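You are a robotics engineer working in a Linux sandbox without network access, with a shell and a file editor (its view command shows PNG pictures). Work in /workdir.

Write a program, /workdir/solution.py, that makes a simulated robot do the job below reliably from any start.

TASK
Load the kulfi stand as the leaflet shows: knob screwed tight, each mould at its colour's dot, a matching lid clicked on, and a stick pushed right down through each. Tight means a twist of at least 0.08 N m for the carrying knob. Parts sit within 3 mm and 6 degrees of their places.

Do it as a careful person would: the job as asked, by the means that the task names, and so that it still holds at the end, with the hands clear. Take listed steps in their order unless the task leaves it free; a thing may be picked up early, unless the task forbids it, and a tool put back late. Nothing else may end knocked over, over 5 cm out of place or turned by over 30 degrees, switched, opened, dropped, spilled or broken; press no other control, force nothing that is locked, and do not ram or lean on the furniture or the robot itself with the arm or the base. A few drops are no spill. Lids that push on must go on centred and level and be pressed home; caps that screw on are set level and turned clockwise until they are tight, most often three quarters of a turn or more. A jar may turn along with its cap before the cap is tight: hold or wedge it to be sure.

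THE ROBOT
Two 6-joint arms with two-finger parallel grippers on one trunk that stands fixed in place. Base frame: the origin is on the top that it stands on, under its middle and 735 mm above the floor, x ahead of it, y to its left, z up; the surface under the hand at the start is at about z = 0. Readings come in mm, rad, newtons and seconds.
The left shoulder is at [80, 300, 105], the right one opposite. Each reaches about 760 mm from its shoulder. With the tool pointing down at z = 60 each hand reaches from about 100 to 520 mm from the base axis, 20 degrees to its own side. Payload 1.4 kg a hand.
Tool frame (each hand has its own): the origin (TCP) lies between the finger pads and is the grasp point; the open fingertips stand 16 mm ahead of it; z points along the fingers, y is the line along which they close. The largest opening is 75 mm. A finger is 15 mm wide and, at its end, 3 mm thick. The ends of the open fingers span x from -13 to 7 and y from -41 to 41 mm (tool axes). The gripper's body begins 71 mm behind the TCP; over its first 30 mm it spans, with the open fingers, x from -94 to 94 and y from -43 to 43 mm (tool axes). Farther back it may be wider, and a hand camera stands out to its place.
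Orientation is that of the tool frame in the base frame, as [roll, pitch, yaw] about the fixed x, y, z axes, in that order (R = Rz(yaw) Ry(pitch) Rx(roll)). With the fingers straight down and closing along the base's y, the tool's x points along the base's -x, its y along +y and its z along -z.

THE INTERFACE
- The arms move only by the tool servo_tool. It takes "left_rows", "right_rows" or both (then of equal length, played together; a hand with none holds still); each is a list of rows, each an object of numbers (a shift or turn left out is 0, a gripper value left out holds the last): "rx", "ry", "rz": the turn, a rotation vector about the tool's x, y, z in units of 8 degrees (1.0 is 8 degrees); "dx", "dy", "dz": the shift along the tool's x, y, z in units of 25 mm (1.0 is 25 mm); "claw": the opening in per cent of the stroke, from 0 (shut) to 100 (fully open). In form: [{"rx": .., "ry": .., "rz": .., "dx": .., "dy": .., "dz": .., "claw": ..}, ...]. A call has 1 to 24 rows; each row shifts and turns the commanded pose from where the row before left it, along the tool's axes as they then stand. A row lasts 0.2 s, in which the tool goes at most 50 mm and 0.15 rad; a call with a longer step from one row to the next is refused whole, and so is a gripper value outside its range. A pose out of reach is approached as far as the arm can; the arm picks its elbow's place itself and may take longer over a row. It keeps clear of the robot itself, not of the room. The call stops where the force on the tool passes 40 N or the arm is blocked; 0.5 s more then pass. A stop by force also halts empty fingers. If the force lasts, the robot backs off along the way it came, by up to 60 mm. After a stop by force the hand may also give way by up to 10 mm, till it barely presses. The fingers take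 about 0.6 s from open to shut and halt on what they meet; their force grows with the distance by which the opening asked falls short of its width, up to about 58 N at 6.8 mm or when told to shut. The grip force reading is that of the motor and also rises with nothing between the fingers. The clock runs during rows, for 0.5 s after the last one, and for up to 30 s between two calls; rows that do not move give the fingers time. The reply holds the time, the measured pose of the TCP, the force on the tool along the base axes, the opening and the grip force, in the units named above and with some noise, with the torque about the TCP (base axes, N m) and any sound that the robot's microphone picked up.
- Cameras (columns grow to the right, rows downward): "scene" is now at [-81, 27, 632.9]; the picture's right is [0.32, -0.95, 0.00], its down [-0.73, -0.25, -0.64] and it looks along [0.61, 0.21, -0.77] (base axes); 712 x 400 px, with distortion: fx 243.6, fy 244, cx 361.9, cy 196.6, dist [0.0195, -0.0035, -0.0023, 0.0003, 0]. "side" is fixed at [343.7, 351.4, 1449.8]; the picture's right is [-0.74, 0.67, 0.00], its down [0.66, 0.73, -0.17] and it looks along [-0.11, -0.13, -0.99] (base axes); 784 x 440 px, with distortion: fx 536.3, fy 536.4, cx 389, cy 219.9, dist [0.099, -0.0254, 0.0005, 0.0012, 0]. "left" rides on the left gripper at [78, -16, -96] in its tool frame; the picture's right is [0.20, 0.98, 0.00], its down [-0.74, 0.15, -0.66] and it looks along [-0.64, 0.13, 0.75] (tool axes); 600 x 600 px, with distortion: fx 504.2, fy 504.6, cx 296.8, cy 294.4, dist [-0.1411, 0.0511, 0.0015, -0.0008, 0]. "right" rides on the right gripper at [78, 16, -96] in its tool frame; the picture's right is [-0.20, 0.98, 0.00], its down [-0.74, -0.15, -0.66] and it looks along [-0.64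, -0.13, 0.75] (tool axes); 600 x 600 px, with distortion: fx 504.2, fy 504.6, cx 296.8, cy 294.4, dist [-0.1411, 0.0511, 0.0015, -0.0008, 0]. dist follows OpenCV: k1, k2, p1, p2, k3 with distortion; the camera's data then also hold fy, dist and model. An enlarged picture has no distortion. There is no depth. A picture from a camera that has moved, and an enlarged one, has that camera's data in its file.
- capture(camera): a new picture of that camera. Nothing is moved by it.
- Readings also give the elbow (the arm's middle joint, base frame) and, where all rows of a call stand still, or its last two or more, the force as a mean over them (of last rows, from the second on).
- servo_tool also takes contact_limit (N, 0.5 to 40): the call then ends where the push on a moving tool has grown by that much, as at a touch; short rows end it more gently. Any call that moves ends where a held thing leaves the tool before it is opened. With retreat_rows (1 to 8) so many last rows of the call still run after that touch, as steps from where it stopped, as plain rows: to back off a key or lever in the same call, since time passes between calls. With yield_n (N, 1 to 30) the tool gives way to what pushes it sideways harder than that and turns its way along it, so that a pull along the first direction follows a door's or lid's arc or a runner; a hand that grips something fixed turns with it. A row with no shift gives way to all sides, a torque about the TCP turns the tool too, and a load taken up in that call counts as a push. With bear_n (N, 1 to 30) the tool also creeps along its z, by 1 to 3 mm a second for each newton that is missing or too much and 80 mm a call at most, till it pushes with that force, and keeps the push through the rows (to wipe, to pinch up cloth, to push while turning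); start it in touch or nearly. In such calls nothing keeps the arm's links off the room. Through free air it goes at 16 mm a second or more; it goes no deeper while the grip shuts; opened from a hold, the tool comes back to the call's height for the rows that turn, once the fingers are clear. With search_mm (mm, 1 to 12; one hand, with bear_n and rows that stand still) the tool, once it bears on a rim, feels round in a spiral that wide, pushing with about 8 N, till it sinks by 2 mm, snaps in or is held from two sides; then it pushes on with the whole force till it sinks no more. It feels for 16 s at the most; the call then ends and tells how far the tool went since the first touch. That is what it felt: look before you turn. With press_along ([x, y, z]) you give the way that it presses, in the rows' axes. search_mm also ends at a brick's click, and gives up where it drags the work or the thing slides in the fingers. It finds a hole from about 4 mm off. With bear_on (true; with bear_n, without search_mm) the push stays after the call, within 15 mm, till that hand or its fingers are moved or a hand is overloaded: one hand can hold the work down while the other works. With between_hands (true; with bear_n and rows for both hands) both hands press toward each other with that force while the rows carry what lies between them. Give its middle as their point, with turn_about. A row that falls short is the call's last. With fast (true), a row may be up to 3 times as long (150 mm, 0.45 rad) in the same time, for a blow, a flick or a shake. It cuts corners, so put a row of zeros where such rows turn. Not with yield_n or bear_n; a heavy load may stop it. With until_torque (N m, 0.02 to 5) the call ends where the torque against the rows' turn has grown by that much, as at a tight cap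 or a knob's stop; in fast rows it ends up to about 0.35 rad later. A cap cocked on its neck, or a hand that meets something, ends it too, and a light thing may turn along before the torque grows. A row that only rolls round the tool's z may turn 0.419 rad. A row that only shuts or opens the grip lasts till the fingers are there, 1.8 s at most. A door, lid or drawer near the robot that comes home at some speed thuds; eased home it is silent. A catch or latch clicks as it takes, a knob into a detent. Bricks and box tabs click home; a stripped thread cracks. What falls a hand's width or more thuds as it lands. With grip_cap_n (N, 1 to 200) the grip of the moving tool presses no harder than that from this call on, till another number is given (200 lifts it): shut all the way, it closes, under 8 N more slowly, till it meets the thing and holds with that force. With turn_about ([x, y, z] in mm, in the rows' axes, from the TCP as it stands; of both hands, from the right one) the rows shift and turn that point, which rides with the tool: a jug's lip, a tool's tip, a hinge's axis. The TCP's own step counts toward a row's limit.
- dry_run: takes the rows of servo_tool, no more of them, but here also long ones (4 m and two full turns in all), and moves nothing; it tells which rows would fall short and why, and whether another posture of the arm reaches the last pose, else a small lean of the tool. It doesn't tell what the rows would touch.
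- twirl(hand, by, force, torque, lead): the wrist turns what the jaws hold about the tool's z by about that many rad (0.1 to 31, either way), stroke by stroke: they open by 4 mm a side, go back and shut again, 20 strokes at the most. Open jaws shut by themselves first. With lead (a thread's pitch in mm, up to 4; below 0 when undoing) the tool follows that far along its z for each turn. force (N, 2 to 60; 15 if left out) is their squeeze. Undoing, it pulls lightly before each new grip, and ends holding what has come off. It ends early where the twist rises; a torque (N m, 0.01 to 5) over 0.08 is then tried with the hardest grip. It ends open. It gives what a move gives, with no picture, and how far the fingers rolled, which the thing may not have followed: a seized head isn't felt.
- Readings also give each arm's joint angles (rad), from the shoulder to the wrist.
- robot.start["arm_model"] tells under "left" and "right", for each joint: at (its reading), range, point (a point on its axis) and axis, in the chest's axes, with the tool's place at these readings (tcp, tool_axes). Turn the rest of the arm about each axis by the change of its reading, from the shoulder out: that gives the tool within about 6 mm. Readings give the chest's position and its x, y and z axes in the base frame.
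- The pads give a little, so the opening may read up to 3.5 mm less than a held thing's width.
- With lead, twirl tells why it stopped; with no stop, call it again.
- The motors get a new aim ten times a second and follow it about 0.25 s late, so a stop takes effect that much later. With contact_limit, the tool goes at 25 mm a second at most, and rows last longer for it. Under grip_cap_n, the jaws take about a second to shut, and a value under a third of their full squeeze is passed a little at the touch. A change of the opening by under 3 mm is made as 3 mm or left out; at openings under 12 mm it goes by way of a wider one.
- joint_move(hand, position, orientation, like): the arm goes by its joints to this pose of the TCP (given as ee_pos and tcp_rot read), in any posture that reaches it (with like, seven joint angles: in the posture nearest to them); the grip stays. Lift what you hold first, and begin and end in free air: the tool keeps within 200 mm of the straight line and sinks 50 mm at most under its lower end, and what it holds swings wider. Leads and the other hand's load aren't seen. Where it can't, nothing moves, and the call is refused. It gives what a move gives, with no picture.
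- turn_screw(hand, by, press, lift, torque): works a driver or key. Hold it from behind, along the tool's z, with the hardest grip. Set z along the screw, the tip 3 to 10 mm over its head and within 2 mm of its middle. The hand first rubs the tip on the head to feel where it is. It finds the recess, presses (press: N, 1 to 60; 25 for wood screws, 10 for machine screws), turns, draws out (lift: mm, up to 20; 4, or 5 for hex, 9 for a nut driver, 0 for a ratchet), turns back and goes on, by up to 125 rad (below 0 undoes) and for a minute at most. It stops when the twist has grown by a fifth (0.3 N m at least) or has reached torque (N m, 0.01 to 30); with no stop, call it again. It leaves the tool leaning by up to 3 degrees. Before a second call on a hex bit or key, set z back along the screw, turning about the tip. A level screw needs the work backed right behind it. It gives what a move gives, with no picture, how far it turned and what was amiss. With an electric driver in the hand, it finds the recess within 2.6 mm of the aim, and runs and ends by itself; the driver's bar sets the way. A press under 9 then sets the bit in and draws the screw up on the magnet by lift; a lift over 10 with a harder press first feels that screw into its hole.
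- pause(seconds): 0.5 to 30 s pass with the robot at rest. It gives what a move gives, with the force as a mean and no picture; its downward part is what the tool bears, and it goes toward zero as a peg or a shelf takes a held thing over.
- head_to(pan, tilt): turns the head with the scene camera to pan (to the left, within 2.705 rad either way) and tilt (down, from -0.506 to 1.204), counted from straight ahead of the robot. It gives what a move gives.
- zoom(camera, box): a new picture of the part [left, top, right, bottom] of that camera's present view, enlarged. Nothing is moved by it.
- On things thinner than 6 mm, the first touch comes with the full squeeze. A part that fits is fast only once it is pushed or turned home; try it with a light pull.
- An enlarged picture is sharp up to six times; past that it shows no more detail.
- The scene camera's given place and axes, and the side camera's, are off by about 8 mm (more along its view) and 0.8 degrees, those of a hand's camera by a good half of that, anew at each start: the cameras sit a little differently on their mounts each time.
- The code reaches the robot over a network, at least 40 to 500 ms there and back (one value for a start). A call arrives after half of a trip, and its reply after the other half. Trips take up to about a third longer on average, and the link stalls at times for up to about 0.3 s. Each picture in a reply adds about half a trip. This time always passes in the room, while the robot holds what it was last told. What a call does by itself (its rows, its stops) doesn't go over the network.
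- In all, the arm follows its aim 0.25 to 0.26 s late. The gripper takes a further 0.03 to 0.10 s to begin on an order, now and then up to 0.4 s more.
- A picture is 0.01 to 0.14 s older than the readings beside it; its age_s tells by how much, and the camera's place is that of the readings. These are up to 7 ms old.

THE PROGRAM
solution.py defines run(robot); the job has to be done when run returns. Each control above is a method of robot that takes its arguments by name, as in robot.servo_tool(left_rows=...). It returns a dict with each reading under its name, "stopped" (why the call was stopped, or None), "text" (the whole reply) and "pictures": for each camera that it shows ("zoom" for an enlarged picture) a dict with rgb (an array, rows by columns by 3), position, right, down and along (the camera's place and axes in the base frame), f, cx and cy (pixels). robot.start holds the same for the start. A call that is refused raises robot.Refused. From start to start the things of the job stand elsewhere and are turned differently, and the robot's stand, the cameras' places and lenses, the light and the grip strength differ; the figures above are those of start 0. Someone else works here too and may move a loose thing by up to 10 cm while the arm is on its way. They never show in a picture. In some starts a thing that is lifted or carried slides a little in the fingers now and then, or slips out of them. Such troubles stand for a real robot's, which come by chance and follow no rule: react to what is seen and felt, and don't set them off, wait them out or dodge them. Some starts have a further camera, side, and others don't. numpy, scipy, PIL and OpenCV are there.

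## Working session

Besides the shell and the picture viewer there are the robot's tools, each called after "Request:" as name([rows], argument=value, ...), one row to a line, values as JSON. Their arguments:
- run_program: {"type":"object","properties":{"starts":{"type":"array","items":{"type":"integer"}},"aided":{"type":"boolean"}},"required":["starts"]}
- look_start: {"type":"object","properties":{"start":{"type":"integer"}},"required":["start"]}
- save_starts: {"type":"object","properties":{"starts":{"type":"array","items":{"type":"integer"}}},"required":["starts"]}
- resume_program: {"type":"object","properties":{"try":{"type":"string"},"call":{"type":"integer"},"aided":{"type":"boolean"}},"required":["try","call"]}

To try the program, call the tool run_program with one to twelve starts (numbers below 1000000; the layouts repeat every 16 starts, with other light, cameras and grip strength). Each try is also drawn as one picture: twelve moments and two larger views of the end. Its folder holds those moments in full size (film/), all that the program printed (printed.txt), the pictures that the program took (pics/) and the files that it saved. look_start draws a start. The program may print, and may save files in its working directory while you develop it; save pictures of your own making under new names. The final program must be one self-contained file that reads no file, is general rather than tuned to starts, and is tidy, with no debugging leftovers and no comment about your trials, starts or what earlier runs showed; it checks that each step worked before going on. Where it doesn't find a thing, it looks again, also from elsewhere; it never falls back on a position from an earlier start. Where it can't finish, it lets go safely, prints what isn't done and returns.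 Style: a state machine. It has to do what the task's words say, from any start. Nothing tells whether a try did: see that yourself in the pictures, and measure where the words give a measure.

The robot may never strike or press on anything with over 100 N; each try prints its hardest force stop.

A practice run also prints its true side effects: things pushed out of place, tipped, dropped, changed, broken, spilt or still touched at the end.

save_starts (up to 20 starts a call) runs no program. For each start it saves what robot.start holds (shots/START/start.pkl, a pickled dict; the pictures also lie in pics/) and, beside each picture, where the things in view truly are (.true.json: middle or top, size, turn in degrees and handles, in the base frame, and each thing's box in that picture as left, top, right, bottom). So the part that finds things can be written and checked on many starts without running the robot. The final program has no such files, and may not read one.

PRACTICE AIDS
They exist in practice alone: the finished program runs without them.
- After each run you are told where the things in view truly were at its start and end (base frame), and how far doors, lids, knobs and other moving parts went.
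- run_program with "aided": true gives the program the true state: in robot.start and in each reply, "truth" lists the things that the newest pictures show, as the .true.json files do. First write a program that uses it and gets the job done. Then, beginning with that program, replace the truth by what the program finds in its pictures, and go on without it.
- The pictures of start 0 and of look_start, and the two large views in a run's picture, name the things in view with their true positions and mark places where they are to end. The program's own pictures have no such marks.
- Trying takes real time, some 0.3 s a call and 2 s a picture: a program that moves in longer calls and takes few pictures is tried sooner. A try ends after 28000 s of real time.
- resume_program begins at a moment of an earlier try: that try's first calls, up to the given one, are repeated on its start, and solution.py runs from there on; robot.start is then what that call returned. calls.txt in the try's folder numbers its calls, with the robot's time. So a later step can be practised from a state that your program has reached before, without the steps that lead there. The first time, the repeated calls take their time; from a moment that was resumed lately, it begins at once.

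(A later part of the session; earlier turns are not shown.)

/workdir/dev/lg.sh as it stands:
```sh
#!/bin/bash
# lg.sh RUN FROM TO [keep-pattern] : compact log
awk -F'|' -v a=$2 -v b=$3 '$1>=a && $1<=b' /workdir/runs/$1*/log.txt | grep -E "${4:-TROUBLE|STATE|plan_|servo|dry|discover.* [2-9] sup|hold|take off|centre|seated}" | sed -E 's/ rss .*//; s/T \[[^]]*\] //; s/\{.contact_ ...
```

Request:
run_program(starts=[80,81,82,84,87,88,91,92,93], aided=true)

```text
start 80: the program ran to its end; ended at 2270 s after 1217 calls; force stops 0; side effects: none; picture: runs/031_start80/film.png
truly, at the start (base frame, mm): pista kulfi mould middle [288.0, 505.0, 57.0], turned -90.0 degrees; bamboo stick middle [208.0, -285.0, 70.0], turned -90.0 degrees; mango kulfi mould middle [128.0, 431.0, 17.0], turned -101.0 degrees; bamboo stick middle [278.0, -285.0, 70.0], turned -90.0 degrees; rose kulfi mould middle [363.0, 505.0, 57.0], turned -90.0 degrees; bamboo stick middle [348.0, -285.0, 70.0], turned -90.0 degrees; pista kulfi mould middle [363.0, 425.0, 57.0], turned -90.0 degrees; bamboo stick middle [228.0, -335.0, 70.0], turned -90.0 degrees; mango kulfi mould middle [213.0, 505.0, 57.0], turned -90.0 degrees; bamboo stick middle [298.0, -335.0, 70.0], turned -90.0 degrees; rose kulfi mould middle [288.0, 425.0, 57.0], turned -90.0 degrees; bamboo stick middle [368.0, -335.0, 70.0], turned -90.0 degrees; carrying knob middle [373.0, -20.0, 29.0], turned -90.0 degrees; mould lid middle [288.0, 250.0, 21.0], turned -90.0 degrees; mould lid middle [367.0, 335.0, 21.0], turned -90.0 degrees; mould lid middle [191.0, 323.0, 21.0], turned 2.0 degrees
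truly, at the end (base frame, mm): pista kulfi mould middle [280.0, -205.0, 63.0], turned 157.0 degrees; bamboo stick middle [340.0, -107.0, 101.0], turned -44.0 degrees; mango kulfi mould middle [226.0, -104.0, 63.0], turned -175.0 degrees; bamboo stick middle [339.0, -172.0, 101.0], turned 13.0 degrees; rose kulfi mould middle [224.0, -170.0, 63.0], turned 140.0 degrees; bamboo stick middle [280.0, -205.0, 101.0], turned -17.0 degrees; pista kulfi mould middle [283.0, -72.0, 63.0], turned 173.0 degrees; bamboo stick middle [283.0, -72.0, 101.0], turned -6.0 degrees; mango kulfi mould middle [339.0, -172.0, 63.0], turned 23.0 degrees; bamboo stick middle [225.0, -105.0, 101.0], turned -26.0 degrees; rose kulfi mould middle [340.0, -107.0, 63.0], turned 104.0 degrees; bamboo stick middle [224.0, -171.0, 101.0], turned -43.0 degrees; carrying knob middle [282.0, -139.0, 147.0], turned -38.0 degrees; mould lid middle [280.0, -205.0, 107.0], turned -143.0 degrees; mould lid middle [226.0, -104.0, 107.0], turned 114.0 degrees; mould lid middle [340.0, -107.0, 107.0], turned -111.0 degrees
fetch: the left arm cannot reach
fetch: the left arm comes too near the robot itself
fetch: the pink mould slipped out of the fingers
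verify: the orange lid is not home
The kulfi stand is loaded.

start 81: the program ran to its end; ended at 1913 s after 1166 calls; force stops 0; side effects: none; picture: runs/031_start81/film.png
truly, at the start (base frame, mm): pista kulfi mould middle [288.0, 505.0, 57.0], turned -90.0 degrees; bamboo stick middle [208.0, -285.0, 70.0], turned -90.0 degrees; mango kulfi mould middle [213.0, 425.0, 57.0], turned -90.0 degrees; bamboo stick middle [278.0, -285.0, 70.0], turned -90.0 degrees; rose kulfi mould middle [363.0, 505.0, 57.0], turned -90.0 degrees; bamboo stick middle [348.0, -285.0, 70.0], turned -90.0 degrees; pista kulfi mould middle [363.0, 425.0, 57.0], turned -90.0 degrees; bamboo stick middle [228.0, -335.0, 70.0], turned -90.0 degrees; mango kulfi mould middle [123.0, 486.0, 16.0], turned -80.0 degrees; bamboo stick middle [298.0, -335.0, 70.0], turned -90.0 degrees; rose kulfi mould middle [288.0, 425.0, 57.0], turned -90.0 degrees; bamboo stick middle [368.0, -335.0, 70.0], turned -90.0 degrees; carrying knob middle [373.0, -20.0, 29.0], turned -90.0 degrees; mould lid middle [296.0, 200.0, 20.0], turned 51.0 degrees; mould lid middle [367.0, 335.0, 21.0], turned -90.0 degrees; mould lid middle [194.0, 335.0, 21.0], turned 22.0 degrees
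truly, at the end (base frame, mm): pista kulfi mould middle [281.0, -206.0, 63.0], turned 152.0 degrees; bamboo stick middle [339.0, -108.0, 101.0], turned -41.0 degrees; mango kulfi mould middle [227.0, -105.0, 63.0], turned 61.0 degrees; bamboo stick middle [340.0, -173.0, 101.0], turned 21.0 degrees; rose kulfi mould middle [225.0, -172.0, 63.0], turned 146.0 degrees; bamboo stick middle [280.0, -205.0, 101.0], turned -88.0 degrees; pista kulfi mould middle [286.0, -73.0, 63.0], turned 174.0 degrees; bamboo stick middle [285.0, -74.0, 101.0], turned -49.0 degrees; mango kulfi mould middle [340.0, -173.0, 63.0], turned -11.0 degrees; bamboo stick middle [226.0, -106.0, 101.0], turned -29.0 degrees; rose kulfi mould middle [340.0, -108.0, 63.0], turned 102.0 degrees; bamboo stick middle [224.0, -172.0, 101.0], turned -40.0 degrees; carrying knob middle [283.0, -139.0, 147.0], turned -99.0 degrees; mould lid middle [286.0, -73.0, 107.0], turned 123.0 degrees; mould lid middle [227.0, -105.0, 107.0], turned -122.0 degrees; mould lid middle [340.0, -108.0, 107.0], turned -162.0 degrees
fetch: the orange lid is not seen where it was
insert: the stick did not go in
insert: the right arm has something in its way
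verify: the stick is not home
The kulfi stand is loaded.

start 82: the program ran to its end; ended at 1556 s after 1089 calls; force stops 0; side effects: none; picture: runs/031_start82/film.png
truly, at the start (base frame, mm): pista kulfi mould middle [262.0, 442.0, 57.0], turned -90.0 degrees; bamboo stick middle [208.0, -335.0, 70.0], turned -90.0 degrees; mango kulfi mould middle [188.0, 361.0, 57.0], turned -90.0 degrees; bamboo stick middle [278.0, -335.0, 70.0], turned -90.0 degrees; rose kulfi mould middle [337.0, 442.0, 57.0], turned -90.0 degrees; bamboo stick middle [348.0, -335.0, 70.0], turned -90.0 degrees; pista kulfi mould middle [338.0, 362.0, 57.0], turned -90.0 degrees; bamboo stick middle [228.0, -385.0, 70.0], turned -90.0 degrees; mango kulfi mould middle [187.0, 441.0, 57.0], turned -90.0 degrees; bamboo stick middle [298.0, -385.0, 70.0], turned -90.0 degrees; rose kulfi mould middle [263.0, 362.0, 57.0], turned -90.0 degrees; bamboo stick middle [368.0, -385.0, 70.0], turned -90.0 degrees; carrying knob middle [373.0, -70.0, 29.0], turned -90.0 degrees; mould lid middle [264.0, 187.0, 21.0], turned -90.0 degrees; mould lid middle [342.0, 272.0, 21.0], turned -90.0 degrees; mould lid middle [184.0, 271.0, 21.0], turned -90.0 degrees
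truly, at the end (base frame, mm): pista kulfi mould middle [280.0, -256.0, 63.0], turned 171.0 degrees; bamboo stick middle [341.0, -158.0, 101.0], turned -36.0 degrees; mango kulfi mould middle [337.0, -224.0, 63.0], turned 29.0 degrees; bamboo stick middle [285.0, -122.0, 101.0], turned -33.0 degrees; rose kulfi mould middle [223.0, -221.0, 63.0], turned 135.0 degrees; bamboo stick middle [226.0, -155.0, 101.0], turned -40.0 degrees; pista kulfi mould middle [285.0, -123.0, 63.0], turned 179.0 degrees; bamboo stick middle [337.0, -225.0, 101.0], turned -24.0 degrees; mango kulfi mould middle [226.0, -154.0, 63.0], turned 58.0 degrees; bamboo stick middle [280.0, -256.0, 101.0], turned -61.0 degrees; rose kulfi mould middle [341.0, -158.0, 63.0], turned 135.0 degrees; bamboo stick middle [222.0, -221.0, 101.0], turned -46.0 degrees; carrying knob middle [282.0, -189.0, 147.0], turned -99.0 degrees; mould lid middle [285.0, -123.0, 107.0], turned -143.0 degrees; mould lid middle [226.0, -154.0, 107.0], turned 119.0 degrees; mould lid middle [341.0, -158.0, 107.0], turned 96.0 degrees
fetch: the pink mould slipped out of the fingers
The kulfi stand is loaded.

start 84: the program ran to its end; ended at 1543 s after 1072 calls; force stops 0; side effects: none; picture: runs/031_start84/film.png
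truly, at the start (base frame, mm): pista kulfi mould middle [288.0, 455.0, 57.0], turned -90.0 degrees; bamboo stick middle [208.0, -335.0, 70.0], turned -90.0 degrees; mango kulfi mould middle [213.0, 375.0, 57.0], turned -90.0 degrees; bamboo stick middle [278.0, -335.0, 70.0], turned -90.0 degrees; rose kulfi mould middle [363.0, 455.0, 57.0], turned -90.0 degrees; bamboo stick middle [348.0, -335.0, 70.0], turned -90.0 degrees; pista kulfi mould middle [363.0, 375.0, 57.0], turned -90.0 degrees; bamboo stick middle [228.0, -385.0, 70.0], turned -90.0 degrees; mango kulfi mould middle [213.0, 455.0, 57.0], turned -90.0 degrees; bamboo stick middle [298.0, -385.0, 70.0], turned -90.0 degrees; rose kulfi mould middle [288.0, 375.0, 57.0], turned -90.0 degrees; carrying knob middle [373.0, -70.0, 29.0], turned -90.0 degrees; mould lid middle [289.0, 189.0, 21.0], turned -144.0 degrees; mould lid middle [367.0, 285.0, 21.0], turned -90.0 degrees; mould lid middle [198.0, 231.0, 21.0], turned 135.0 degrees; mould lid middle [365.0, 156.0, 21.0], turned 172.0 degrees
truly, at the end (base frame, mm): pista kulfi mould middle [281.0, -255.0, 63.0], turned 173.0 degrees; bamboo stick middle [341.0, -157.0, 101.0], turned -45.0 degrees; mango kulfi mould middle [339.0, -222.0, 63.0], turned 42.0 degrees; bamboo stick middle [285.0, -122.0, 101.0], turned 20.0 degrees; rose kulfi mould middle [224.0, -221.0, 63.0], turned 132.0 degrees; bamboo stick middle [225.0, -154.0, 101.0], turned -69.0 degrees; pista kulfi mould middle [284.0, -122.0, 63.0], turned -172.0 degrees; bamboo stick middle [339.0, -222.0, 101.0], turned -53.0 degrees; mango kulfi mould middle [225.0, -154.0, 63.0], turned 74.0 degrees; bamboo stick middle [282.0, -255.0, 101.0], turned -59.0 degrees; rose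 kulfi mould middle [341.0, -157.0, 63.0], turned 125.0 degrees; bamboo stick middle [224.0, -221.0, 101.0], turned -53.0 degrees; carrying knob middle [282.0, -189.0, 147.0], turned -45.0 degrees; mould lid middle [284.0, -122.0, 107.0], turned 155.0 degrees; mould lid middle [225.0, -154.0, 107.0], turned 119.0 degrees; mould lid middle [341.0, -157.0, 107.0], turned 7.0 degrees
The kulfi stand is loaded.

start 87: the program ran to its end; ended at 1775 s after 1076 calls; force stops 0; side effects: none; picture: runs/031_start87/film.png
truly, at the start (base frame, mm): pista kulfi mould middle [280.0, 454.0, 57.0], turned -90.0 degrees; bamboo stick middle [208.0, -335.0, 70.0], turned -90.0 degrees; mango kulfi mould middle [205.0, 375.0, 57.0], turned -90.0 degrees; bamboo stick middle [278.0, -335.0, 70.0], turned -90.0 degrees; rose kulfi mould middle [355.0, 454.0, 57.0], turned -90.0 degrees; bamboo stick middle [348.0, -335.0, 70.0], turned -90.0 degrees; pista kulfi mould middle [355.0, 374.0, 57.0], turned -90.0 degrees; bamboo stick middle [228.0, -385.0, 70.0], turned -90.0 degrees; mango kulfi mould middle [205.0, 455.0, 57.0], turned -90.0 degrees; bamboo stick middle [298.0, -385.0, 70.0], turned -90.0 degrees; rose kulfi mould middle [280.0, 374.0, 57.0], turned -90.0 degrees; bamboo stick middle [368.0, -385.0, 70.0], turned -90.0 degrees; carrying knob middle [373.0, -70.0, 29.0], turned -90.0 degrees; mould lid middle [279.0, 199.0, 21.0], turned -90.0 degrees; mould lid middle [358.0, 284.0, 21.0], turned -90.0 degrees; mould lid middle [200.0, 285.0, 21.0], turned -90.0 degrees
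truly, at the end (base frame, mm): pista kulfi mould middle [281.0, -256.0, 63.0], turned 162.0 degrees; bamboo stick middle [342.0, -158.0, 101.0], turned -31.0 degrees; mango kulfi mould middle [339.0, -224.0, 63.0], turned 27.0 degrees; bamboo stick middle [284.0, -125.0, 101.0], turned -20.0 degrees; rose kulfi mould middle [224.0, -221.0, 63.0], turned 126.0 degrees; bamboo stick middle [226.0, -156.0, 101.0], turned -62.0 degrees; pista kulfi mould middle [285.0, -124.0, 63.0], turned 171.0 degrees; bamboo stick middle [339.0, -225.0, 101.0], turned -48.0 degrees; mango kulfi mould middle [227.0, -155.0, 63.0], turned 50.0 degrees; bamboo stick middle [281.0, -256.0, 101.0], turned -65.0 degrees; rose kulfi mould middle [341.0, -158.0, 63.0], turned 106.0 degrees; bamboo stick middle [224.0, -221.0, 101.0], turned -48.0 degrees; carrying knob middle [283.0, -189.0, 147.0], turned -107.0 degrees; mould lid middle [285.0, -124.0, 107.0], turned -77.0 degrees; mould lid middle [227.0, -155.0, 107.0], turned 109.0 degrees; mould lid middle [341.0, -158.0, 107.0], turned 106.0 degrees
The kulfi stand is loaded.

start 88: the program ran to its end; ended at 1886 s after 1093 calls; force stops 0; side effects: none; picture: runs/031_start88/film.png
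truly, at the start (base frame, mm): pista kulfi mould middle [284.0, 495.0, 57.0], turned -90.0 degrees; bamboo stick middle [208.0, -285.0, 70.0], turned -90.0 degrees; mango kulfi mould middle [209.0, 414.0, 57.0], turned -90.0 degrees; bamboo stick middle [278.0, -285.0, 70.0], turned -90.0 degrees; rose kulfi mould middle [359.0, 496.0, 57.0], turned -90.0 degrees; bamboo stick middle [348.0, -285.0, 70.0], turned -90.0 degrees; pista kulfi mould middle [359.0, 416.0, 57.0], turned -90.0 degrees; bamboo stick middle [228.0, -335.0, 70.0], turned -90.0 degrees; mango kulfi mould middle [209.0, 494.0, 57.0], turned -90.0 degrees; bamboo stick middle [298.0, -335.0, 70.0], turned -90.0 degrees; rose kulfi mould middle [284.0, 415.0, 57.0], turned -90.0 degrees; bamboo stick middle [368.0, -335.0, 70.0], turned -90.0 degrees; carrying knob middle [373.0, -20.0, 29.0], turned -90.0 degrees; mould lid middle [293.0, 211.0, 21.0], turned 173.0 degrees; mould lid middle [364.0, 326.0, 21.0], turned -90.0 degrees; mould lid middle [163.0, 338.0, 19.0], turned -71.0 degrees
truly, at the end (base frame, mm): pista kulfi mould middle [280.0, -204.0, 63.0], turned 171.0 degrees; bamboo stick middle [341.0, -108.0, 101.0], turned -32.0 degrees; mango kulfi mould middle [338.0, -174.0, 63.0], turned 36.0 degrees; bamboo stick middle [338.0, -174.0, 101.0], turned -31.0 degrees; rose kulfi mould middle [224.0, -169.0, 63.0], turned 120.0 degrees; bamboo stick middle [281.0, -204.0, 101.0], turned -31.0 degrees; pista kulfi mould middle [285.0, -72.0, 63.0], turned 172.0 degrees; bamboo stick middle [286.0, -73.0, 101.0], turned -8.0 degrees; mango kulfi mould middle [226.0, -103.0, 63.0], turned 64.0 degrees; bamboo stick middle [227.0, -103.0, 101.0], turned -31.0 degrees; rose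 kulfi mould middle [340.0, -108.0, 63.0], turned 111.0 degrees; bamboo stick middle [224.0, -170.0, 101.0], turned -44.0 degrees; carrying knob middle [282.0, -138.0, 147.0], turned -107.0 degrees; mould lid middle [285.0, -72.0, 107.0], turned 109.0 degrees; mould lid middle [338.0, -174.0, 107.0], turned 138.0 degrees; mould lid middle [224.0, -169.0, 107.0], turned -70.0 degrees
fetch: the left arm has something in its way
fetch: the left arm has something in its way
The kulfi stand is loaded.

start 91: the program ran to its end; ended at 1456 s after 1055 calls; force stops 0; side effects: none; picture: runs/031_start91/film.png
truly, at the start (base frame, mm): pista kulfi mould middle [261.0, 450.0, 57.0], turned -87.0 degrees; bamboo stick middle [208.0, -335.0, 70.0], turned -90.0 degrees; mango kulfi mould middle [190.0, 366.0, 57.0], turned -87.0 degrees; bamboo stick middle [278.0, -335.0, 70.0], turned -90.0 degrees; rose kulfi mould middle [335.0, 455.0, 57.0], turned -87.0 degrees; bamboo stick middle [348.0, -335.0, 70.0], turned -90.0 degrees; pista kulfi mould middle [340.0, 375.0, 57.0], turned -87.0 degrees; bamboo stick middle [228.0, -385.0, 70.0], turned -90.0 degrees; mango kulfi mould middle [186.0, 446.0, 57.0], turned -87.0 degrees; bamboo stick middle [298.0, -385.0, 70.0], turned -90.0 degrees; rose kulfi mould middle [265.0, 370.0, 57.0], turned -87.0 degrees; bamboo stick middle [368.0, -385.0, 70.0], turned -90.0 degrees; carrying knob middle [373.0, -70.0, 29.0], turned -90.0 degrees; mould lid middle [272.0, 157.0, 21.0], turned -72.0 degrees; mould lid middle [349.0, 285.0, 21.0], turned -87.0 degrees; mould lid middle [165.0, 298.0, 21.0], turned -102.0 degrees
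truly, at the end (base frame, mm): pista kulfi mould middle [281.0, -255.0, 63.0], turned -178.0 degrees; bamboo stick middle [340.0, -158.0, 101.0], turned -35.0 degrees; mango kulfi mould middle [340.0, -223.0, 63.0], turned 36.0 degrees; bamboo stick middle [285.0, -123.0, 101.0], turned 16.0 degrees; rose kulfi mould middle [225.0, -221.0, 63.0], turned 153.0 degrees; bamboo stick middle [225.0, -156.0, 101.0], turned -58.0 degrees; pista kulfi mould middle [284.0, -123.0, 63.0], turned -173.0 degrees; bamboo stick middle [340.0, -223.0, 101.0], turned -39.0 degrees; mango kulfi mould middle [225.0, -155.0, 63.0], turned 70.0 degrees; bamboo stick middle [280.0, -255.0, 101.0], turned -62.0 degrees; rose kulfi mould middle [341.0, -157.0, 63.0], turned 124.0 degrees; bamboo stick middle [225.0, -222.0, 101.0], turned -45.0 degrees; carrying knob middle [283.0, -189.0, 147.0], turned -122.0 degrees; mould lid middle [284.0, -123.0, 107.0], turned -117.0 degrees; mould lid middle [225.0, -155.0, 107.0], turned 122.0 degrees; mould lid middle [225.0, -221.0, 107.0], turned -84.0 degrees
The kulfi stand is loaded.

start 92: the program ran to its end; ended at 1800 s after 1033 calls; force stops 0; side effects: none; picture: runs/031_start92/film.png
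truly, at the start (base frame, mm): pista kulfi mould middle [288.0, 455.0, 57.0], turned -90.0 degrees; bamboo stick middle [208.0, -335.0, 70.0], turned -90.0 degrees; mango kulfi mould middle [213.0, 375.0, 57.0], turned -90.0 degrees; bamboo stick middle [278.0, -335.0, 70.0], turned -90.0 degrees; rose kulfi mould middle [363.0, 455.0, 57.0], turned -90.0 degrees; bamboo stick middle [348.0, -335.0, 70.0], turned -90.0 degrees; pista kulfi mould middle [363.0, 375.0, 57.0], turned -90.0 degrees; bamboo stick middle [228.0, -385.0, 70.0], turned -90.0 degrees; mango kulfi mould middle [213.0, 455.0, 57.0], turned -90.0 degrees; bamboo stick middle [298.0, -385.0, 70.0], turned -90.0 degrees; rose kulfi mould middle [288.0, 375.0, 57.0], turned -90.0 degrees; carrying knob middle [373.0, -70.0, 29.0], turned -90.0 degrees; mould lid middle [288.0, 200.0, 21.0], turned -90.0 degrees; mould lid middle [359.0, 295.0, 21.0], turned -87.0 degrees; mould lid middle [209.0, 285.0, 21.0], turned -90.0 degrees; mould lid middle [367.0, 200.0, 21.0], turned -90.0 degrees
truly, at the end (base frame, mm): pista kulfi mould middle [282.0, -255.0, 63.0], turned 170.0 degrees; bamboo stick middle [343.0, -157.0, 101.0], turned -43.0 degrees; mango kulfi mould middle [340.0, -223.0, 63.0], turned 44.0 degrees; bamboo stick middle [286.0, -123.0, 101.0], turned 17.0 degrees; rose kulfi mould middle [225.0, -220.0, 63.0], turned 126.0 degrees; bamboo stick middle [282.0, -255.0, 101.0], turned -94.0 degrees; pista kulfi mould middle [286.0, -123.0, 63.0], turned -165.0 degrees; bamboo stick middle [340.0, -223.0, 101.0], turned 4.0 degrees; mango kulfi mould middle [227.0, -154.0, 63.0], turned 76.0 degrees; bamboo stick middle [227.0, -155.0, 101.0], turned -28.0 degrees; rose kulfi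 mould middle [342.0, -158.0, 63.0], turned 126.0 degrees; bamboo stick middle [225.0, -220.0, 101.0], turned -44.0 degrees; carrying knob middle [283.0, -189.0, 147.0], turned -107.0 degrees; mould lid middle [286.0, -123.0, 107.0], turned -76.0 degrees; mould lid middle [227.0, -154.0, 107.0], turned 115.0 degrees; mould lid middle [342.0, -158.0, 107.0], turned 110.0 degrees
The kulfi stand is loaded.

start 93: the program ran to its end; ended at 2016 s after 1122 calls; force stops 0; side effects: none; picture: runs/031_start93/film.png
truly, at the start (base frame, mm): pista kulfi mould middle [274.0, 448.0, 57.0], turned -88.0 degrees; bamboo stick middle [208.0, -335.0, 70.0], turned -90.0 degrees; mango kulfi mould middle [202.0, 365.0, 57.0], turned -88.0 degrees; bamboo stick middle [278.0, -335.0, 70.0], turned -90.0 degrees; rose kulfi mould middle [349.0, 450.0, 57.0], turned -88.0 degrees; bamboo stick middle [348.0, -335.0, 70.0], turned -90.0 degrees; pista kulfi mould middle [352.0, 370.0, 57.0], turned -88.0 degrees; bamboo stick middle [228.0, -385.0, 70.0], turned -90.0 degrees; mango kulfi mould middle [199.0, 445.0, 57.0], turned -88.0 degrees; bamboo stick middle [298.0, -385.0, 70.0], turned -90.0 degrees; rose kulfi mould middle [277.0, 368.0, 57.0], turned -88.0 degrees; bamboo stick middle [368.0, -385.0, 70.0], turned -90.0 degrees; carrying knob middle [373.0, -70.0, 29.0], turned -90.0 degrees; mould lid middle [283.0, 193.0, 21.0], turned -88.0 degrees; mould lid middle [352.0, 267.0, 21.0], turned 141.0 degrees; mould lid middle [165.0, 290.0, 21.0], turned -3.0 degrees
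truly, at the end (base frame, mm): pista kulfi mould middle [281.0, -254.0, 63.0], turned 157.0 degrees; bamboo stick middle [340.0, -157.0, 101.0], turned -35.0 degrees; mango kulfi mould middle [338.0, -223.0, 63.0], turned 16.0 degrees; bamboo stick middle [283.0, -124.0, 101.0], turned -12.0 degrees; rose kulfi mould middle [223.0, -221.0, 63.0], turned 135.0 degrees; bamboo stick middle [226.0, -155.0, 101.0], turned -70.0 degrees; pista kulfi mould middle [283.0, -123.0, 63.0], turned 173.0 degrees; bamboo stick middle [339.0, -222.0, 101.0], turned -62.0 degrees; mango kulfi mould middle [226.0, -154.0, 63.0], turned 45.0 degrees; bamboo stick middle [281.0, -254.0, 101.0], turned -58.0 degrees; rose kulfi mould middle [340.0, -157.0, 63.0], turned 107.0 degrees; bamboo stick middle [224.0, -220.0, 101.0], turned -46.0 degrees; carrying knob middle [282.0, -189.0, 147.0], turned -159.0 degrees; mould lid middle [283.0, -123.0, 107.0], turned -159.0 degrees; mould lid middle [226.0, -154.0, 107.0], turned -27.0 degrees; mould lid middle [223.0, -221.0, 107.0], turned -171.0 degrees
fetch: the orange lid is not seen where it was
The kulfi stand is loaded.
```

```bash
cd /workdir; for s in 80 81 88; do grep "TROUBLE" runs/031_start$s/log.txt | cut -c1-100; done; n=$(grep -m1 "TROUBLE the stick did not go in" runs/031_start81/log.txt | cut -d'|' -f1); dev/lg.sh 031_start81 $((n-50)) $((n+1)) "centre|STATE|TROUBLE|hold|c22" 150
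```

```text
268|589 TROUBLE the left arm cannot reach
290|631 TROUBLE the left arm comes too near the robot itself
514|1050 TROUBLE the pink mould slipped out of the fingers
837|1641 TROUBLE the orange lid is not home
624|1125 TROUBLE the orange lid is not seen where it was
923|1567 TROUBLE the stick did not go in
943|1599 TROUBLE the right arm has something in its way
981|1664 TROUBLE the stick is not home
800|1434 TROUBLE the left arm has something in its way
821|1472 TROUBLE the left arm has something in its way
882|1524 hold [-2.78 -0.41 0.47] [-20.32 0.38 -53.57]
882|1524 STATE insert
885|1530 hold [-2.8 -1.04 0.47] [-20.19 0.21 -53.62]
888|1532 hold [-4.57 -0.64 0.97] [-19.89 0.34 -53.73]
888|1532 centre 0 [ 1.26 3.18 77.29] 0.39
890|1534 hold [-7.89 -1.31 1.36] [-19.82 0.25 -53.76]
890|1534 centre 0 [ 2.35 3.48 73.55] 0.43
892|1535 hold [-10.74 -1.89 1.64] [-19.91 0.19 -53.72]
892|1535 centre 0 [ 3.8 1.64 74.75] 0.64
894|1537 hold [-11.03 -1.8 1.38] [-20.17 0.22 -53.63]
894|1537 centre 0 [-2.03 -0.19 76.05] 0.41
896|1539 hold [-11.3 -1.8 1.22] [-20.44 0.22 -53.53]
896|1539 centre 0 [-2.36 -0.46 76.49] 0.66
898|1540 hold [-11.6 -1.85 0.87] [-20.72 0.15 -53.42]
898|1540 centre 0 [-0.36 -0.69 76.5 ] 0.36
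900|1543 hold [-11.95 -1.89 0.76] [-20.91 0.09 -53.34]
900|1543 centre 1 [-0.43 -0.79 75.23] 1.1
903|1546 hold [-14.72 -2.51 1.64] [-21.1 0. -53.27]
903|1546 centre 2 [ 1.81 0.44 75.23] 0.25
906|1549 hold [-15.04 -2.42 1.14] [-21.47 0.01 -53.12]
906|1549 centre 0 [ 1.63 0.35 76.55] 0.06
908|1551 hold [-15.38 -2.36 0.66] [-21.95 -0.02 -52.92]
908|1551 centre 0 [ 0.89 -0.1 77.36] 0.55
910|1554 hold [-15.7 -2.38 0.5 ] [-22.38 -0.08 -52.74]
910|1554 centre 1 [ 0.23 -0.44 76.99] 0.87
913|1557 hold [-16.02 -2.67 0.3 ] [-22.65 -0.35 -52.63]
913|1557 centre 2 [-2.69 -0.5 71.84] 1.38
916|1560 hold [-16.44 -2.64 0.19] [-22.94 -0.3 -52.5 ]
916|1560 centre 0 [-2.39 -0.78 75.44] 2.92
918|1562 hold [-16.88 -2.59 -0.12] [-23.33 -0.31 -52.33]
918|1562 centre 0 [-2.6 -1.25 76.7 ] 1.47
920|1563 hold [-17.27 -2.65 -0.29] [-23.57 -0.36 -52.22]
920|1563 centre 0 [-3.09 -1.64 76.04] 0.82
922|1565 hold [-17.65 -2.89 -0.93] [-23.62 -0.56 -52.2 ]
922|1565 centre 0 [-3.52 -1.68 75.46] 0.69
923|1567 TROUBLE the stick did not go in
923|1567 STATE recover
```

```bash
cd /workdir; ls; wc -l src/*.py
```

```text
build.py
cache
dev
pics
replay.py
runs
shots
solution.py
src
start0
    89 src/a_head.py
    69 src/b_kin.py
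   437 src/c_vis.py
   144 src/d_room.py
   363 src/e_arm.py
    91 src/f_cal.py
   396 src/g_look.py
   330 src/h_hand.py
   404 src/z_job.py
  2323 total
```

```bash
cd /workdir; cat dev/lg.sh; dev/lg.sh 031_start81 876 990 | cut -c1-220 | head -150
```

```text
#!/bin/bash
# lg.sh RUN FROM TO [keep-pattern] : compact log
awk -F'|' -v a=$2 -v b=$3 '$1>=a && $1<=b' /workdir/runs/$1*/log.txt | grep -E "${4:-TROUBLE|STATE|plan_|servo|dry|discover.* [2-9] sup|hold|take off|centre|seated}" | sed -E 's/ rss .*//; s/T \[[^]]*\] //; s/\{.contact_limit.: ([0-9.]*)\}/c\1/; s/  +/ /g' | cut -c1-${5:-130}
876|1517 servo r 6 c22 [227.2, -336.4, 112.7] F [0.8, 1.7, 1.3] o 39.5 0.1 
877|1517 take off [-1.18 0.62 0.67]
878|1518 servo r 1 [227.6, -336.2, 110.8] F [-1.0, -0.8, -0.5] o 39.5 0.0 
879|1520 servo r 1 [228.4, -336.6, 111.4] F [-0.7, 1.3, -1.6] o 39.5 0.0 
880|1521 servo r 1 {'grip_cap_n': 50} [228.4, -336.9, 111.7] F [-0.2, 0.3, 0.0] o 5.5 49.8 
881|1524 servo r 11 c22 [229.4, -335.2, 157.7] F [-0.4, -1.8, -1.8] o 5.5 50.6 
882|1524 hold [-2.78 -0.41 0.47] [-20.32 0.38 -53.57]
882|1524 STATE insert
883|1527 servo r 9 [310.2, -245.5, 278.7] F [-4.2, 1.4, -8.2] o 5.5 49.5 
884|1530 servo r 10 [276.6, -65.6, 226.9] F [-1.6, -2.0, -3.3] o 5.5 49.8 
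885|1530 hold [-2.8 -1.04 0.47] [-20.19 0.21 -53.62]
887|1532 servo r 1 [279.6, -63.7, 222.0] F [-4.4, -2.1, -4.2] o 5.5 49.7 
888|1532 hold [-4.57 -0.64 0.97] [-19.89 0.34 -53.73]
888|1532 centre 0 [ 1.26 3.18 77.29] 0.39
889|1534 servo r 1 [279.4, -65.0, 218.1] F [4.5, 5.9, 6.8] o 5.5 50.2 
890|1534 hold [-7.89 -1.31 1.36] [-19.82 0.25 -53.76]
890|1534 centre 0 [ 2.35 3.48 73.55] 0.43
891|1535 servo r 1 [279.7, -67.7, 218.5] F [0.1, 0.0, -3.8] o 5.5 49.6 
892|1535 hold [-10.74 -1.89 1.64] [-19.91 0.19 -53.72]
892|1535 centre 0 [ 3.8 1.64 74.75] 0.64
893|1537 servo r 1 [275.5, -72.4, 219.1] F [3.0, 3.4, 3.8] o 5.5 50.1 
894|1537 hold [-11.03 -1.8 1.38] [-20.17 0.22 -53.63]
894|1537 centre 0 [-2.03 -0.19 76.05] 0.41
895|1539 servo r 1 [275.9, -72.6, 218.9] F [-2.9, 1.0, 1.3] o 5.5 50.2 
896|1539 hold [-11.3 -1.8 1.22] [-20.44 0.22 -53.53]
896|1539 centre 0 [-2.36 -0.46 76.49] 0.66
897|1540 servo r 1 [276.9, -72.2, 218.8] F [2.1, 1.9, 2.0] o 5.5 50.4 
898|1540 hold [-11.6 -1.85 0.87] [-20.72 0.15 -53.42]
898|1540 centre 0 [-0.36 -0.69 76.5 ] 0.36
899|1543 servo r 4 c22 [276.6, -72.6, 216.7] F [2.2, 5.3, 9.7] o 5.5 49.6 
900|1543 hold [-11.95 -1.89 0.76] [-20.91 0.09 -53.34]
900|1543 centre 1 [-0.43 -0.79 75.23] 1.1
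901|1545 servo r 4 c0.5 [275.0, -74.3, 219.9] F [-3.0, -2.3, -1.7] o 5.5 50.1 stopped in row 2 (right hand): the force on the tool
902|1546 servo r 4 c22 [276.8, -71.4, 216.0] F [0.1, 0.1, 9.2] o 5.5 50.1 
903|1546 hold [-14.72 -2.51 1.64] [-21.1 0. -53.27]
903|1546 centre 2 [ 1.81 0.44 75.23] 0.25
904|1548 servo r 4 c0.5 [275.4, -72.8, 218.3] F [3.0, 1.8, 3.2] o 5.5 50.1 stopped in row 2 (right hand): the force on the tool ch
905|1549 servo r 1 [275.8, -72.8, 218.0] F [-1.6, -1.5, -2.4] o 5.5 50.4 
906|1549 hold [-15.04 -2.42 1.14] [-21.47 0.01 -53.12]
906|1549 centre 0 [ 1.63 0.35 76.55] 0.06
907|1551 servo r 1 [275.8, -72.8, 218.1] F [0.6, 0.0, 1.1] o 5.5 49.9 
908|1551 hold [-15.38 -2.36 0.66] [-21.95 -0.02 -52.92]
908|1551 centre 0 [ 0.89 -0.1 77.36] 0.55
909|1554 servo r 4 c22 [274.9, -74.5, 216.5] F [-0.3, -0.1, 6.7] o 5.5 50.1 
910|1554 hold [-15.7 -2.38 0.5 ] [-22.38 -0.08 -52.74]
910|1554 centre 1 [ 0.23 -0.44 76.99] 0.87
911|1555 servo r 4 c0.5 [273.1, -75.7, 219.8] F [-2.4, -1.6, -1.2] o 5.5 49.9 stopped in row 2 (right hand): the force on the tool
912|1557 servo r 5 c22 [274.6, -74.8, 211.2] F [3.4, 2.1, 11.4] o 5.5 49.6 
913|1557 hold [-16.02 -2.67 0.3 ] [-22.65 -0.35 -52.63]
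913|1557 centre 2 [-2.69 -0.5 71.84] 1.38
914|1559 servo r 4 c0.5 [273.3, -75.7, 213.8] F [-2.8, -2.2, -1.9] o 5.5 49.6 stopped in row 1 (right hand): the force on the tool
915|1560 servo r 1 [276.5, -73.1, 215.2] F [-4.7, -3.3, -7.3] o 5.5 49.8 
916|1560 hold [-16.44 -2.64 0.19] [-22.94 -0.3 -52.5 ]
916|1560 centre 0 [-2.39 -0.78 75.44] 2.92
917|1562 servo r 1 [274.9, -74.4, 216.3] F [5.0, 5.0, 6.2] o 5.5 50.4 
918|1562 hold [-16.88 -2.59 -0.12] [-23.33 -0.31 -52.33]
918|1562 centre 0 [-2.6 -1.25 76.7 ] 1.47
919|1563 servo r 1 [273.9, -75.0, 215.3] F [2.7, 2.0, 4.2] o 5.5 50.1 
920|1563 hold [-17.27 -2.65 -0.29] [-23.57 -0.36 -52.22]
920|1563 centre 0 [-3.09 -1.64 76.04] 0.82
921|1565 servo r 1 [275.1, -74.4, 214.1] F [4.4, 5.0, 6.3] o 5.5 50.5 
922|1565 hold [-17.65 -2.89 -0.93] [-23.62 -0.56 -52.2 ]
922|1565 centre 0 [-3.52 -1.68 75.46] 0.69
923|1567 servo r 1 [274.8, -73.4, 213.9] F [-0.2, -1.2, -0.1] o 5.5 50.0 
923|1567 TROUBLE the stick did not go in
923|1567 STATE recover
925|1569 hold [-17.46 -3.29 -1.01] [-23.95 -0.51 -52.05]
926|1573 servo r 11 [327.8, -268.8, 236.2] F [0.2, 0.0, 0.2] o 5.5 50.1 
927|1576 servo r 10 [247.9, -427.1, 209.8] F [5.3, -1.5, 5.8] o 5.5 50.1 
928|1576 STATE check
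929|1579 servo r 10 [278.4, -261.2, 253.7] F [4.0, -2.0, 4.8] o 5.5 49.5 
930|1582 servo r 8 [208.0, -139.6, 241.4] F [3.5, 0.2, 4.3] o 5.5 49.7 
932|1584 servo r 4 [221.3, -170.3, 240.6] F [-2.0, 2.6, 0.2] o 5.5 50.1 
934|1586 servo r 4 [241.1, -191.8, 240.6] F [0.5, 3.1, 1.9] o 5.5 50.2 
935|1586 STATE choose
935|1586 STATE fetch
935|1586 STATE insert
936|1590 servo r 4 [241.3, -175.8, 278.3] F [1.6, -0.8, 0.1] o 5.5 49.6 
937|1593 servo r 7 [264.8, -69.4, 264.9] F [-1.6, -7.6, -9.2] o 5.5 49.9 
938|1594 servo r 4 [265.4, -56.5, 216.3] F [0.9, -1.0, 0.8] o 5.5 50.3 
939|1594 hold [-18.17 -3.25 -0.76] [-26.35 -0.85 -50.87]
941|1597 servo r 1 [264.0, -56.0, 215.8] F [2.0, 2.4, 5.4] o 5.5 49.4 
942|1598 servo r 1 [264.3, -58.0, 215.7] F [2.8, 5.6, 9.8] o 5.5 49.9 
943|1599 servo r 4 c0.5 [263.5, -57.4, 216.5] F [-0.7, -1.4, -0.1] o 5.5 49.9 stopped in row 2 (right hand): the force on the tool
943|1599 TROUBLE the right arm has something in its way
943|1599 STATE recover
945|1601 hold [-18.27 -3.22 -0.72] [-26.82 -1.31 -50.61]
946|1604 servo r 7 [313.2, -157.2, 226.1] F [-0.6, 1.6, 1.1] o 5.5 50.0 
947|1606 servo r 7 [326.2, -270.9, 229.1] F [-0.2, 1.0, -0.2] o 5.5 50.0 
948|1609 servo r 10 [248.7, -426.5, 209.1] F [-1.4, 3.8, -4.8] o 5.5 50.6 
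949|1609 STATE check
950|1612 servo r 5 [275.4, -351.6, 228.1] F [-1.7, -1.1, -3.6] o 5.5 49.7 
951|1614 servo r 8 [263.4, -205.1, 256.4] F [-3.6, -1.7, -8.2] o 5.5 50.6 
952|1616 servo r 5 [209.1, -142.5, 240.9] F [5.4, 1.2, 6.8] o 5.5 50.1 
954|1618 servo r 4 [221.3, -168.6, 242.0] F [-0.7, 2.8, 3.3] o 5.5 50.0 
956|1620 servo r 5 [241.0, -189.9, 240.5] F [-0.9, 0.8, 1.9] o 5.5 50.4 
957|1620 STATE choose
957|1620 STATE fetch
957|1620 STATE insert
958|1625 servo r 4 [253.9, -156.3, 273.9] F [1.3, 2.3, 2.9] o 5.5 49.8 
959|1626 servo r 5 [274.0, -92.9, 261.3] F [-1.9, -3.7, -4.8] o 5.5 50.6 
960|1628 servo r 4 [265.1, -62.4, 222.3] F [0.8, 0.3, 2.8] o 5.5 50.1 
961|1628 hold [-18.14 -3.22 -0.8 ] [-27.1 -0.67 -50.48]
963|1631 servo r 3 [265.1, -63.8, 213.1] F [-0.2, -0.6, -0.1] o 5.5 50.3 
964|1631 hold [-16.48 -2.55 -2.07] [-26.99 -1.08 -50.53]
964|1631 centre 0 [ 0.15 0.59 75.18] 0.35
965|1633 servo r 4 c22 [265.5, -63.6, 199.9] F [1.6, 2.3, 2.7] o 5.5 50.3 
966|1633 hold [-16.56 -2.52 -2.48] [-27.03 -1.08 -50.51]
966|1633 centre 1 [ 1.65 -0.3 61.94] 0.33
966|1633 STATE choose
966|1633 STATE push
967|1637 servo r 12 c22 [266.0, -63.7, 163.0] F [-0.8, -0.3, 6.8] o 5.5 50.1 
968|1640 servo r 8 {'bear_n': 13, 'press_along': [0.5064638864404042, 0.00022693270221877396, 0.8622611438730327]} [267.4, -62.2, 
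969|1641 servo r 4 c0.5 [268.2, -63.0, 146.4] F [0.0, 0.2, 1.0] o 5.5 49.7 stopped in row 2 (right hand): the force on the tool ch
970|1642 servo r 1 [268.1, -62.8, 145.9] F [0.3, -1.2, 0.6] o 18.4 0.2 
971|1644 servo r 7 c22 [267.6, -63.3, 173.5] F [-0.7, -3.2, -2.3] o 18.4 0.0 
971|1644 STATE verify
972|1644 seated stick False (1.6214985343353092, 8.988981003853496, 0.0064573798465846245)
973|1647 servo r 7 [260.2, -73.8, 215.3] F [-0.2, -2.4, -2.8] o 75.0 0.2 
974|1651 servo r 13 [249.4, -55.4, 215.8] F [1.6, 2.3, 2.8] o 75.0 0.0 
975|1653 servo r 7 [227.6, -47.4, 163.2] F [-2.1, -1.2, -1.1] o 75.0 0.1 
976|1653 seated stick False (2.625808272946898, 2.8026712995562946, 0.02199823197031994)
977|1658 servo r 20 [258.1, -84.5, 232.6] F [-2.3, -1.5, -3.9] o 75.0 0.0 
978|1661 servo r 8 [276.4, -65.5, 235.0] F [-2.0, -2.1, -2.0] o 75.0 0.1 
979|1661 seated stick False (2.067740677470042, -1.9354294788259097, 0.008138238242632509)
980|1664 servo r 11 [271.9, -82.1, 236.2] F [-0.7, 0.4, -0.4] o 75.0 0.1 
981|1664 seated stick False (1.280647679578858, -1.8903590184990975, 0.005292889346830389)
981|1664 TROUBLE the stick is not home
981|1664 STATE recover
982|1668 servo r 13 [241.2, -426.4, 206.5] F [3.0, 0.4, 3.0] o 75.0 0.0 
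983|1668 STATE check
984|1672 servo r 12 [229.8, -116.2, 218.8] F [-0.3, -1.0, -0.6] o 75.0 0.1 
986|1676 servo r 9 [240.0, -156.3, 221.0] F [-3.8, -1.2, -4.7] o 75.0 0.0 
988|1679 servo r 9 [279.2, -183.6, 219.4] F [0.3, -0.9, -1.0] o 75.0 0.1 
989|1679 STATE choose
989|1679 STATE fetch
989|1679 plan_grip stick cost 14.22 (96, 0, 20, 33)
990|1686 servo r 20 [276.5, -278.6, 147.8] F [4.8, 1.0, 4.6] o 40.1 0.1 
```

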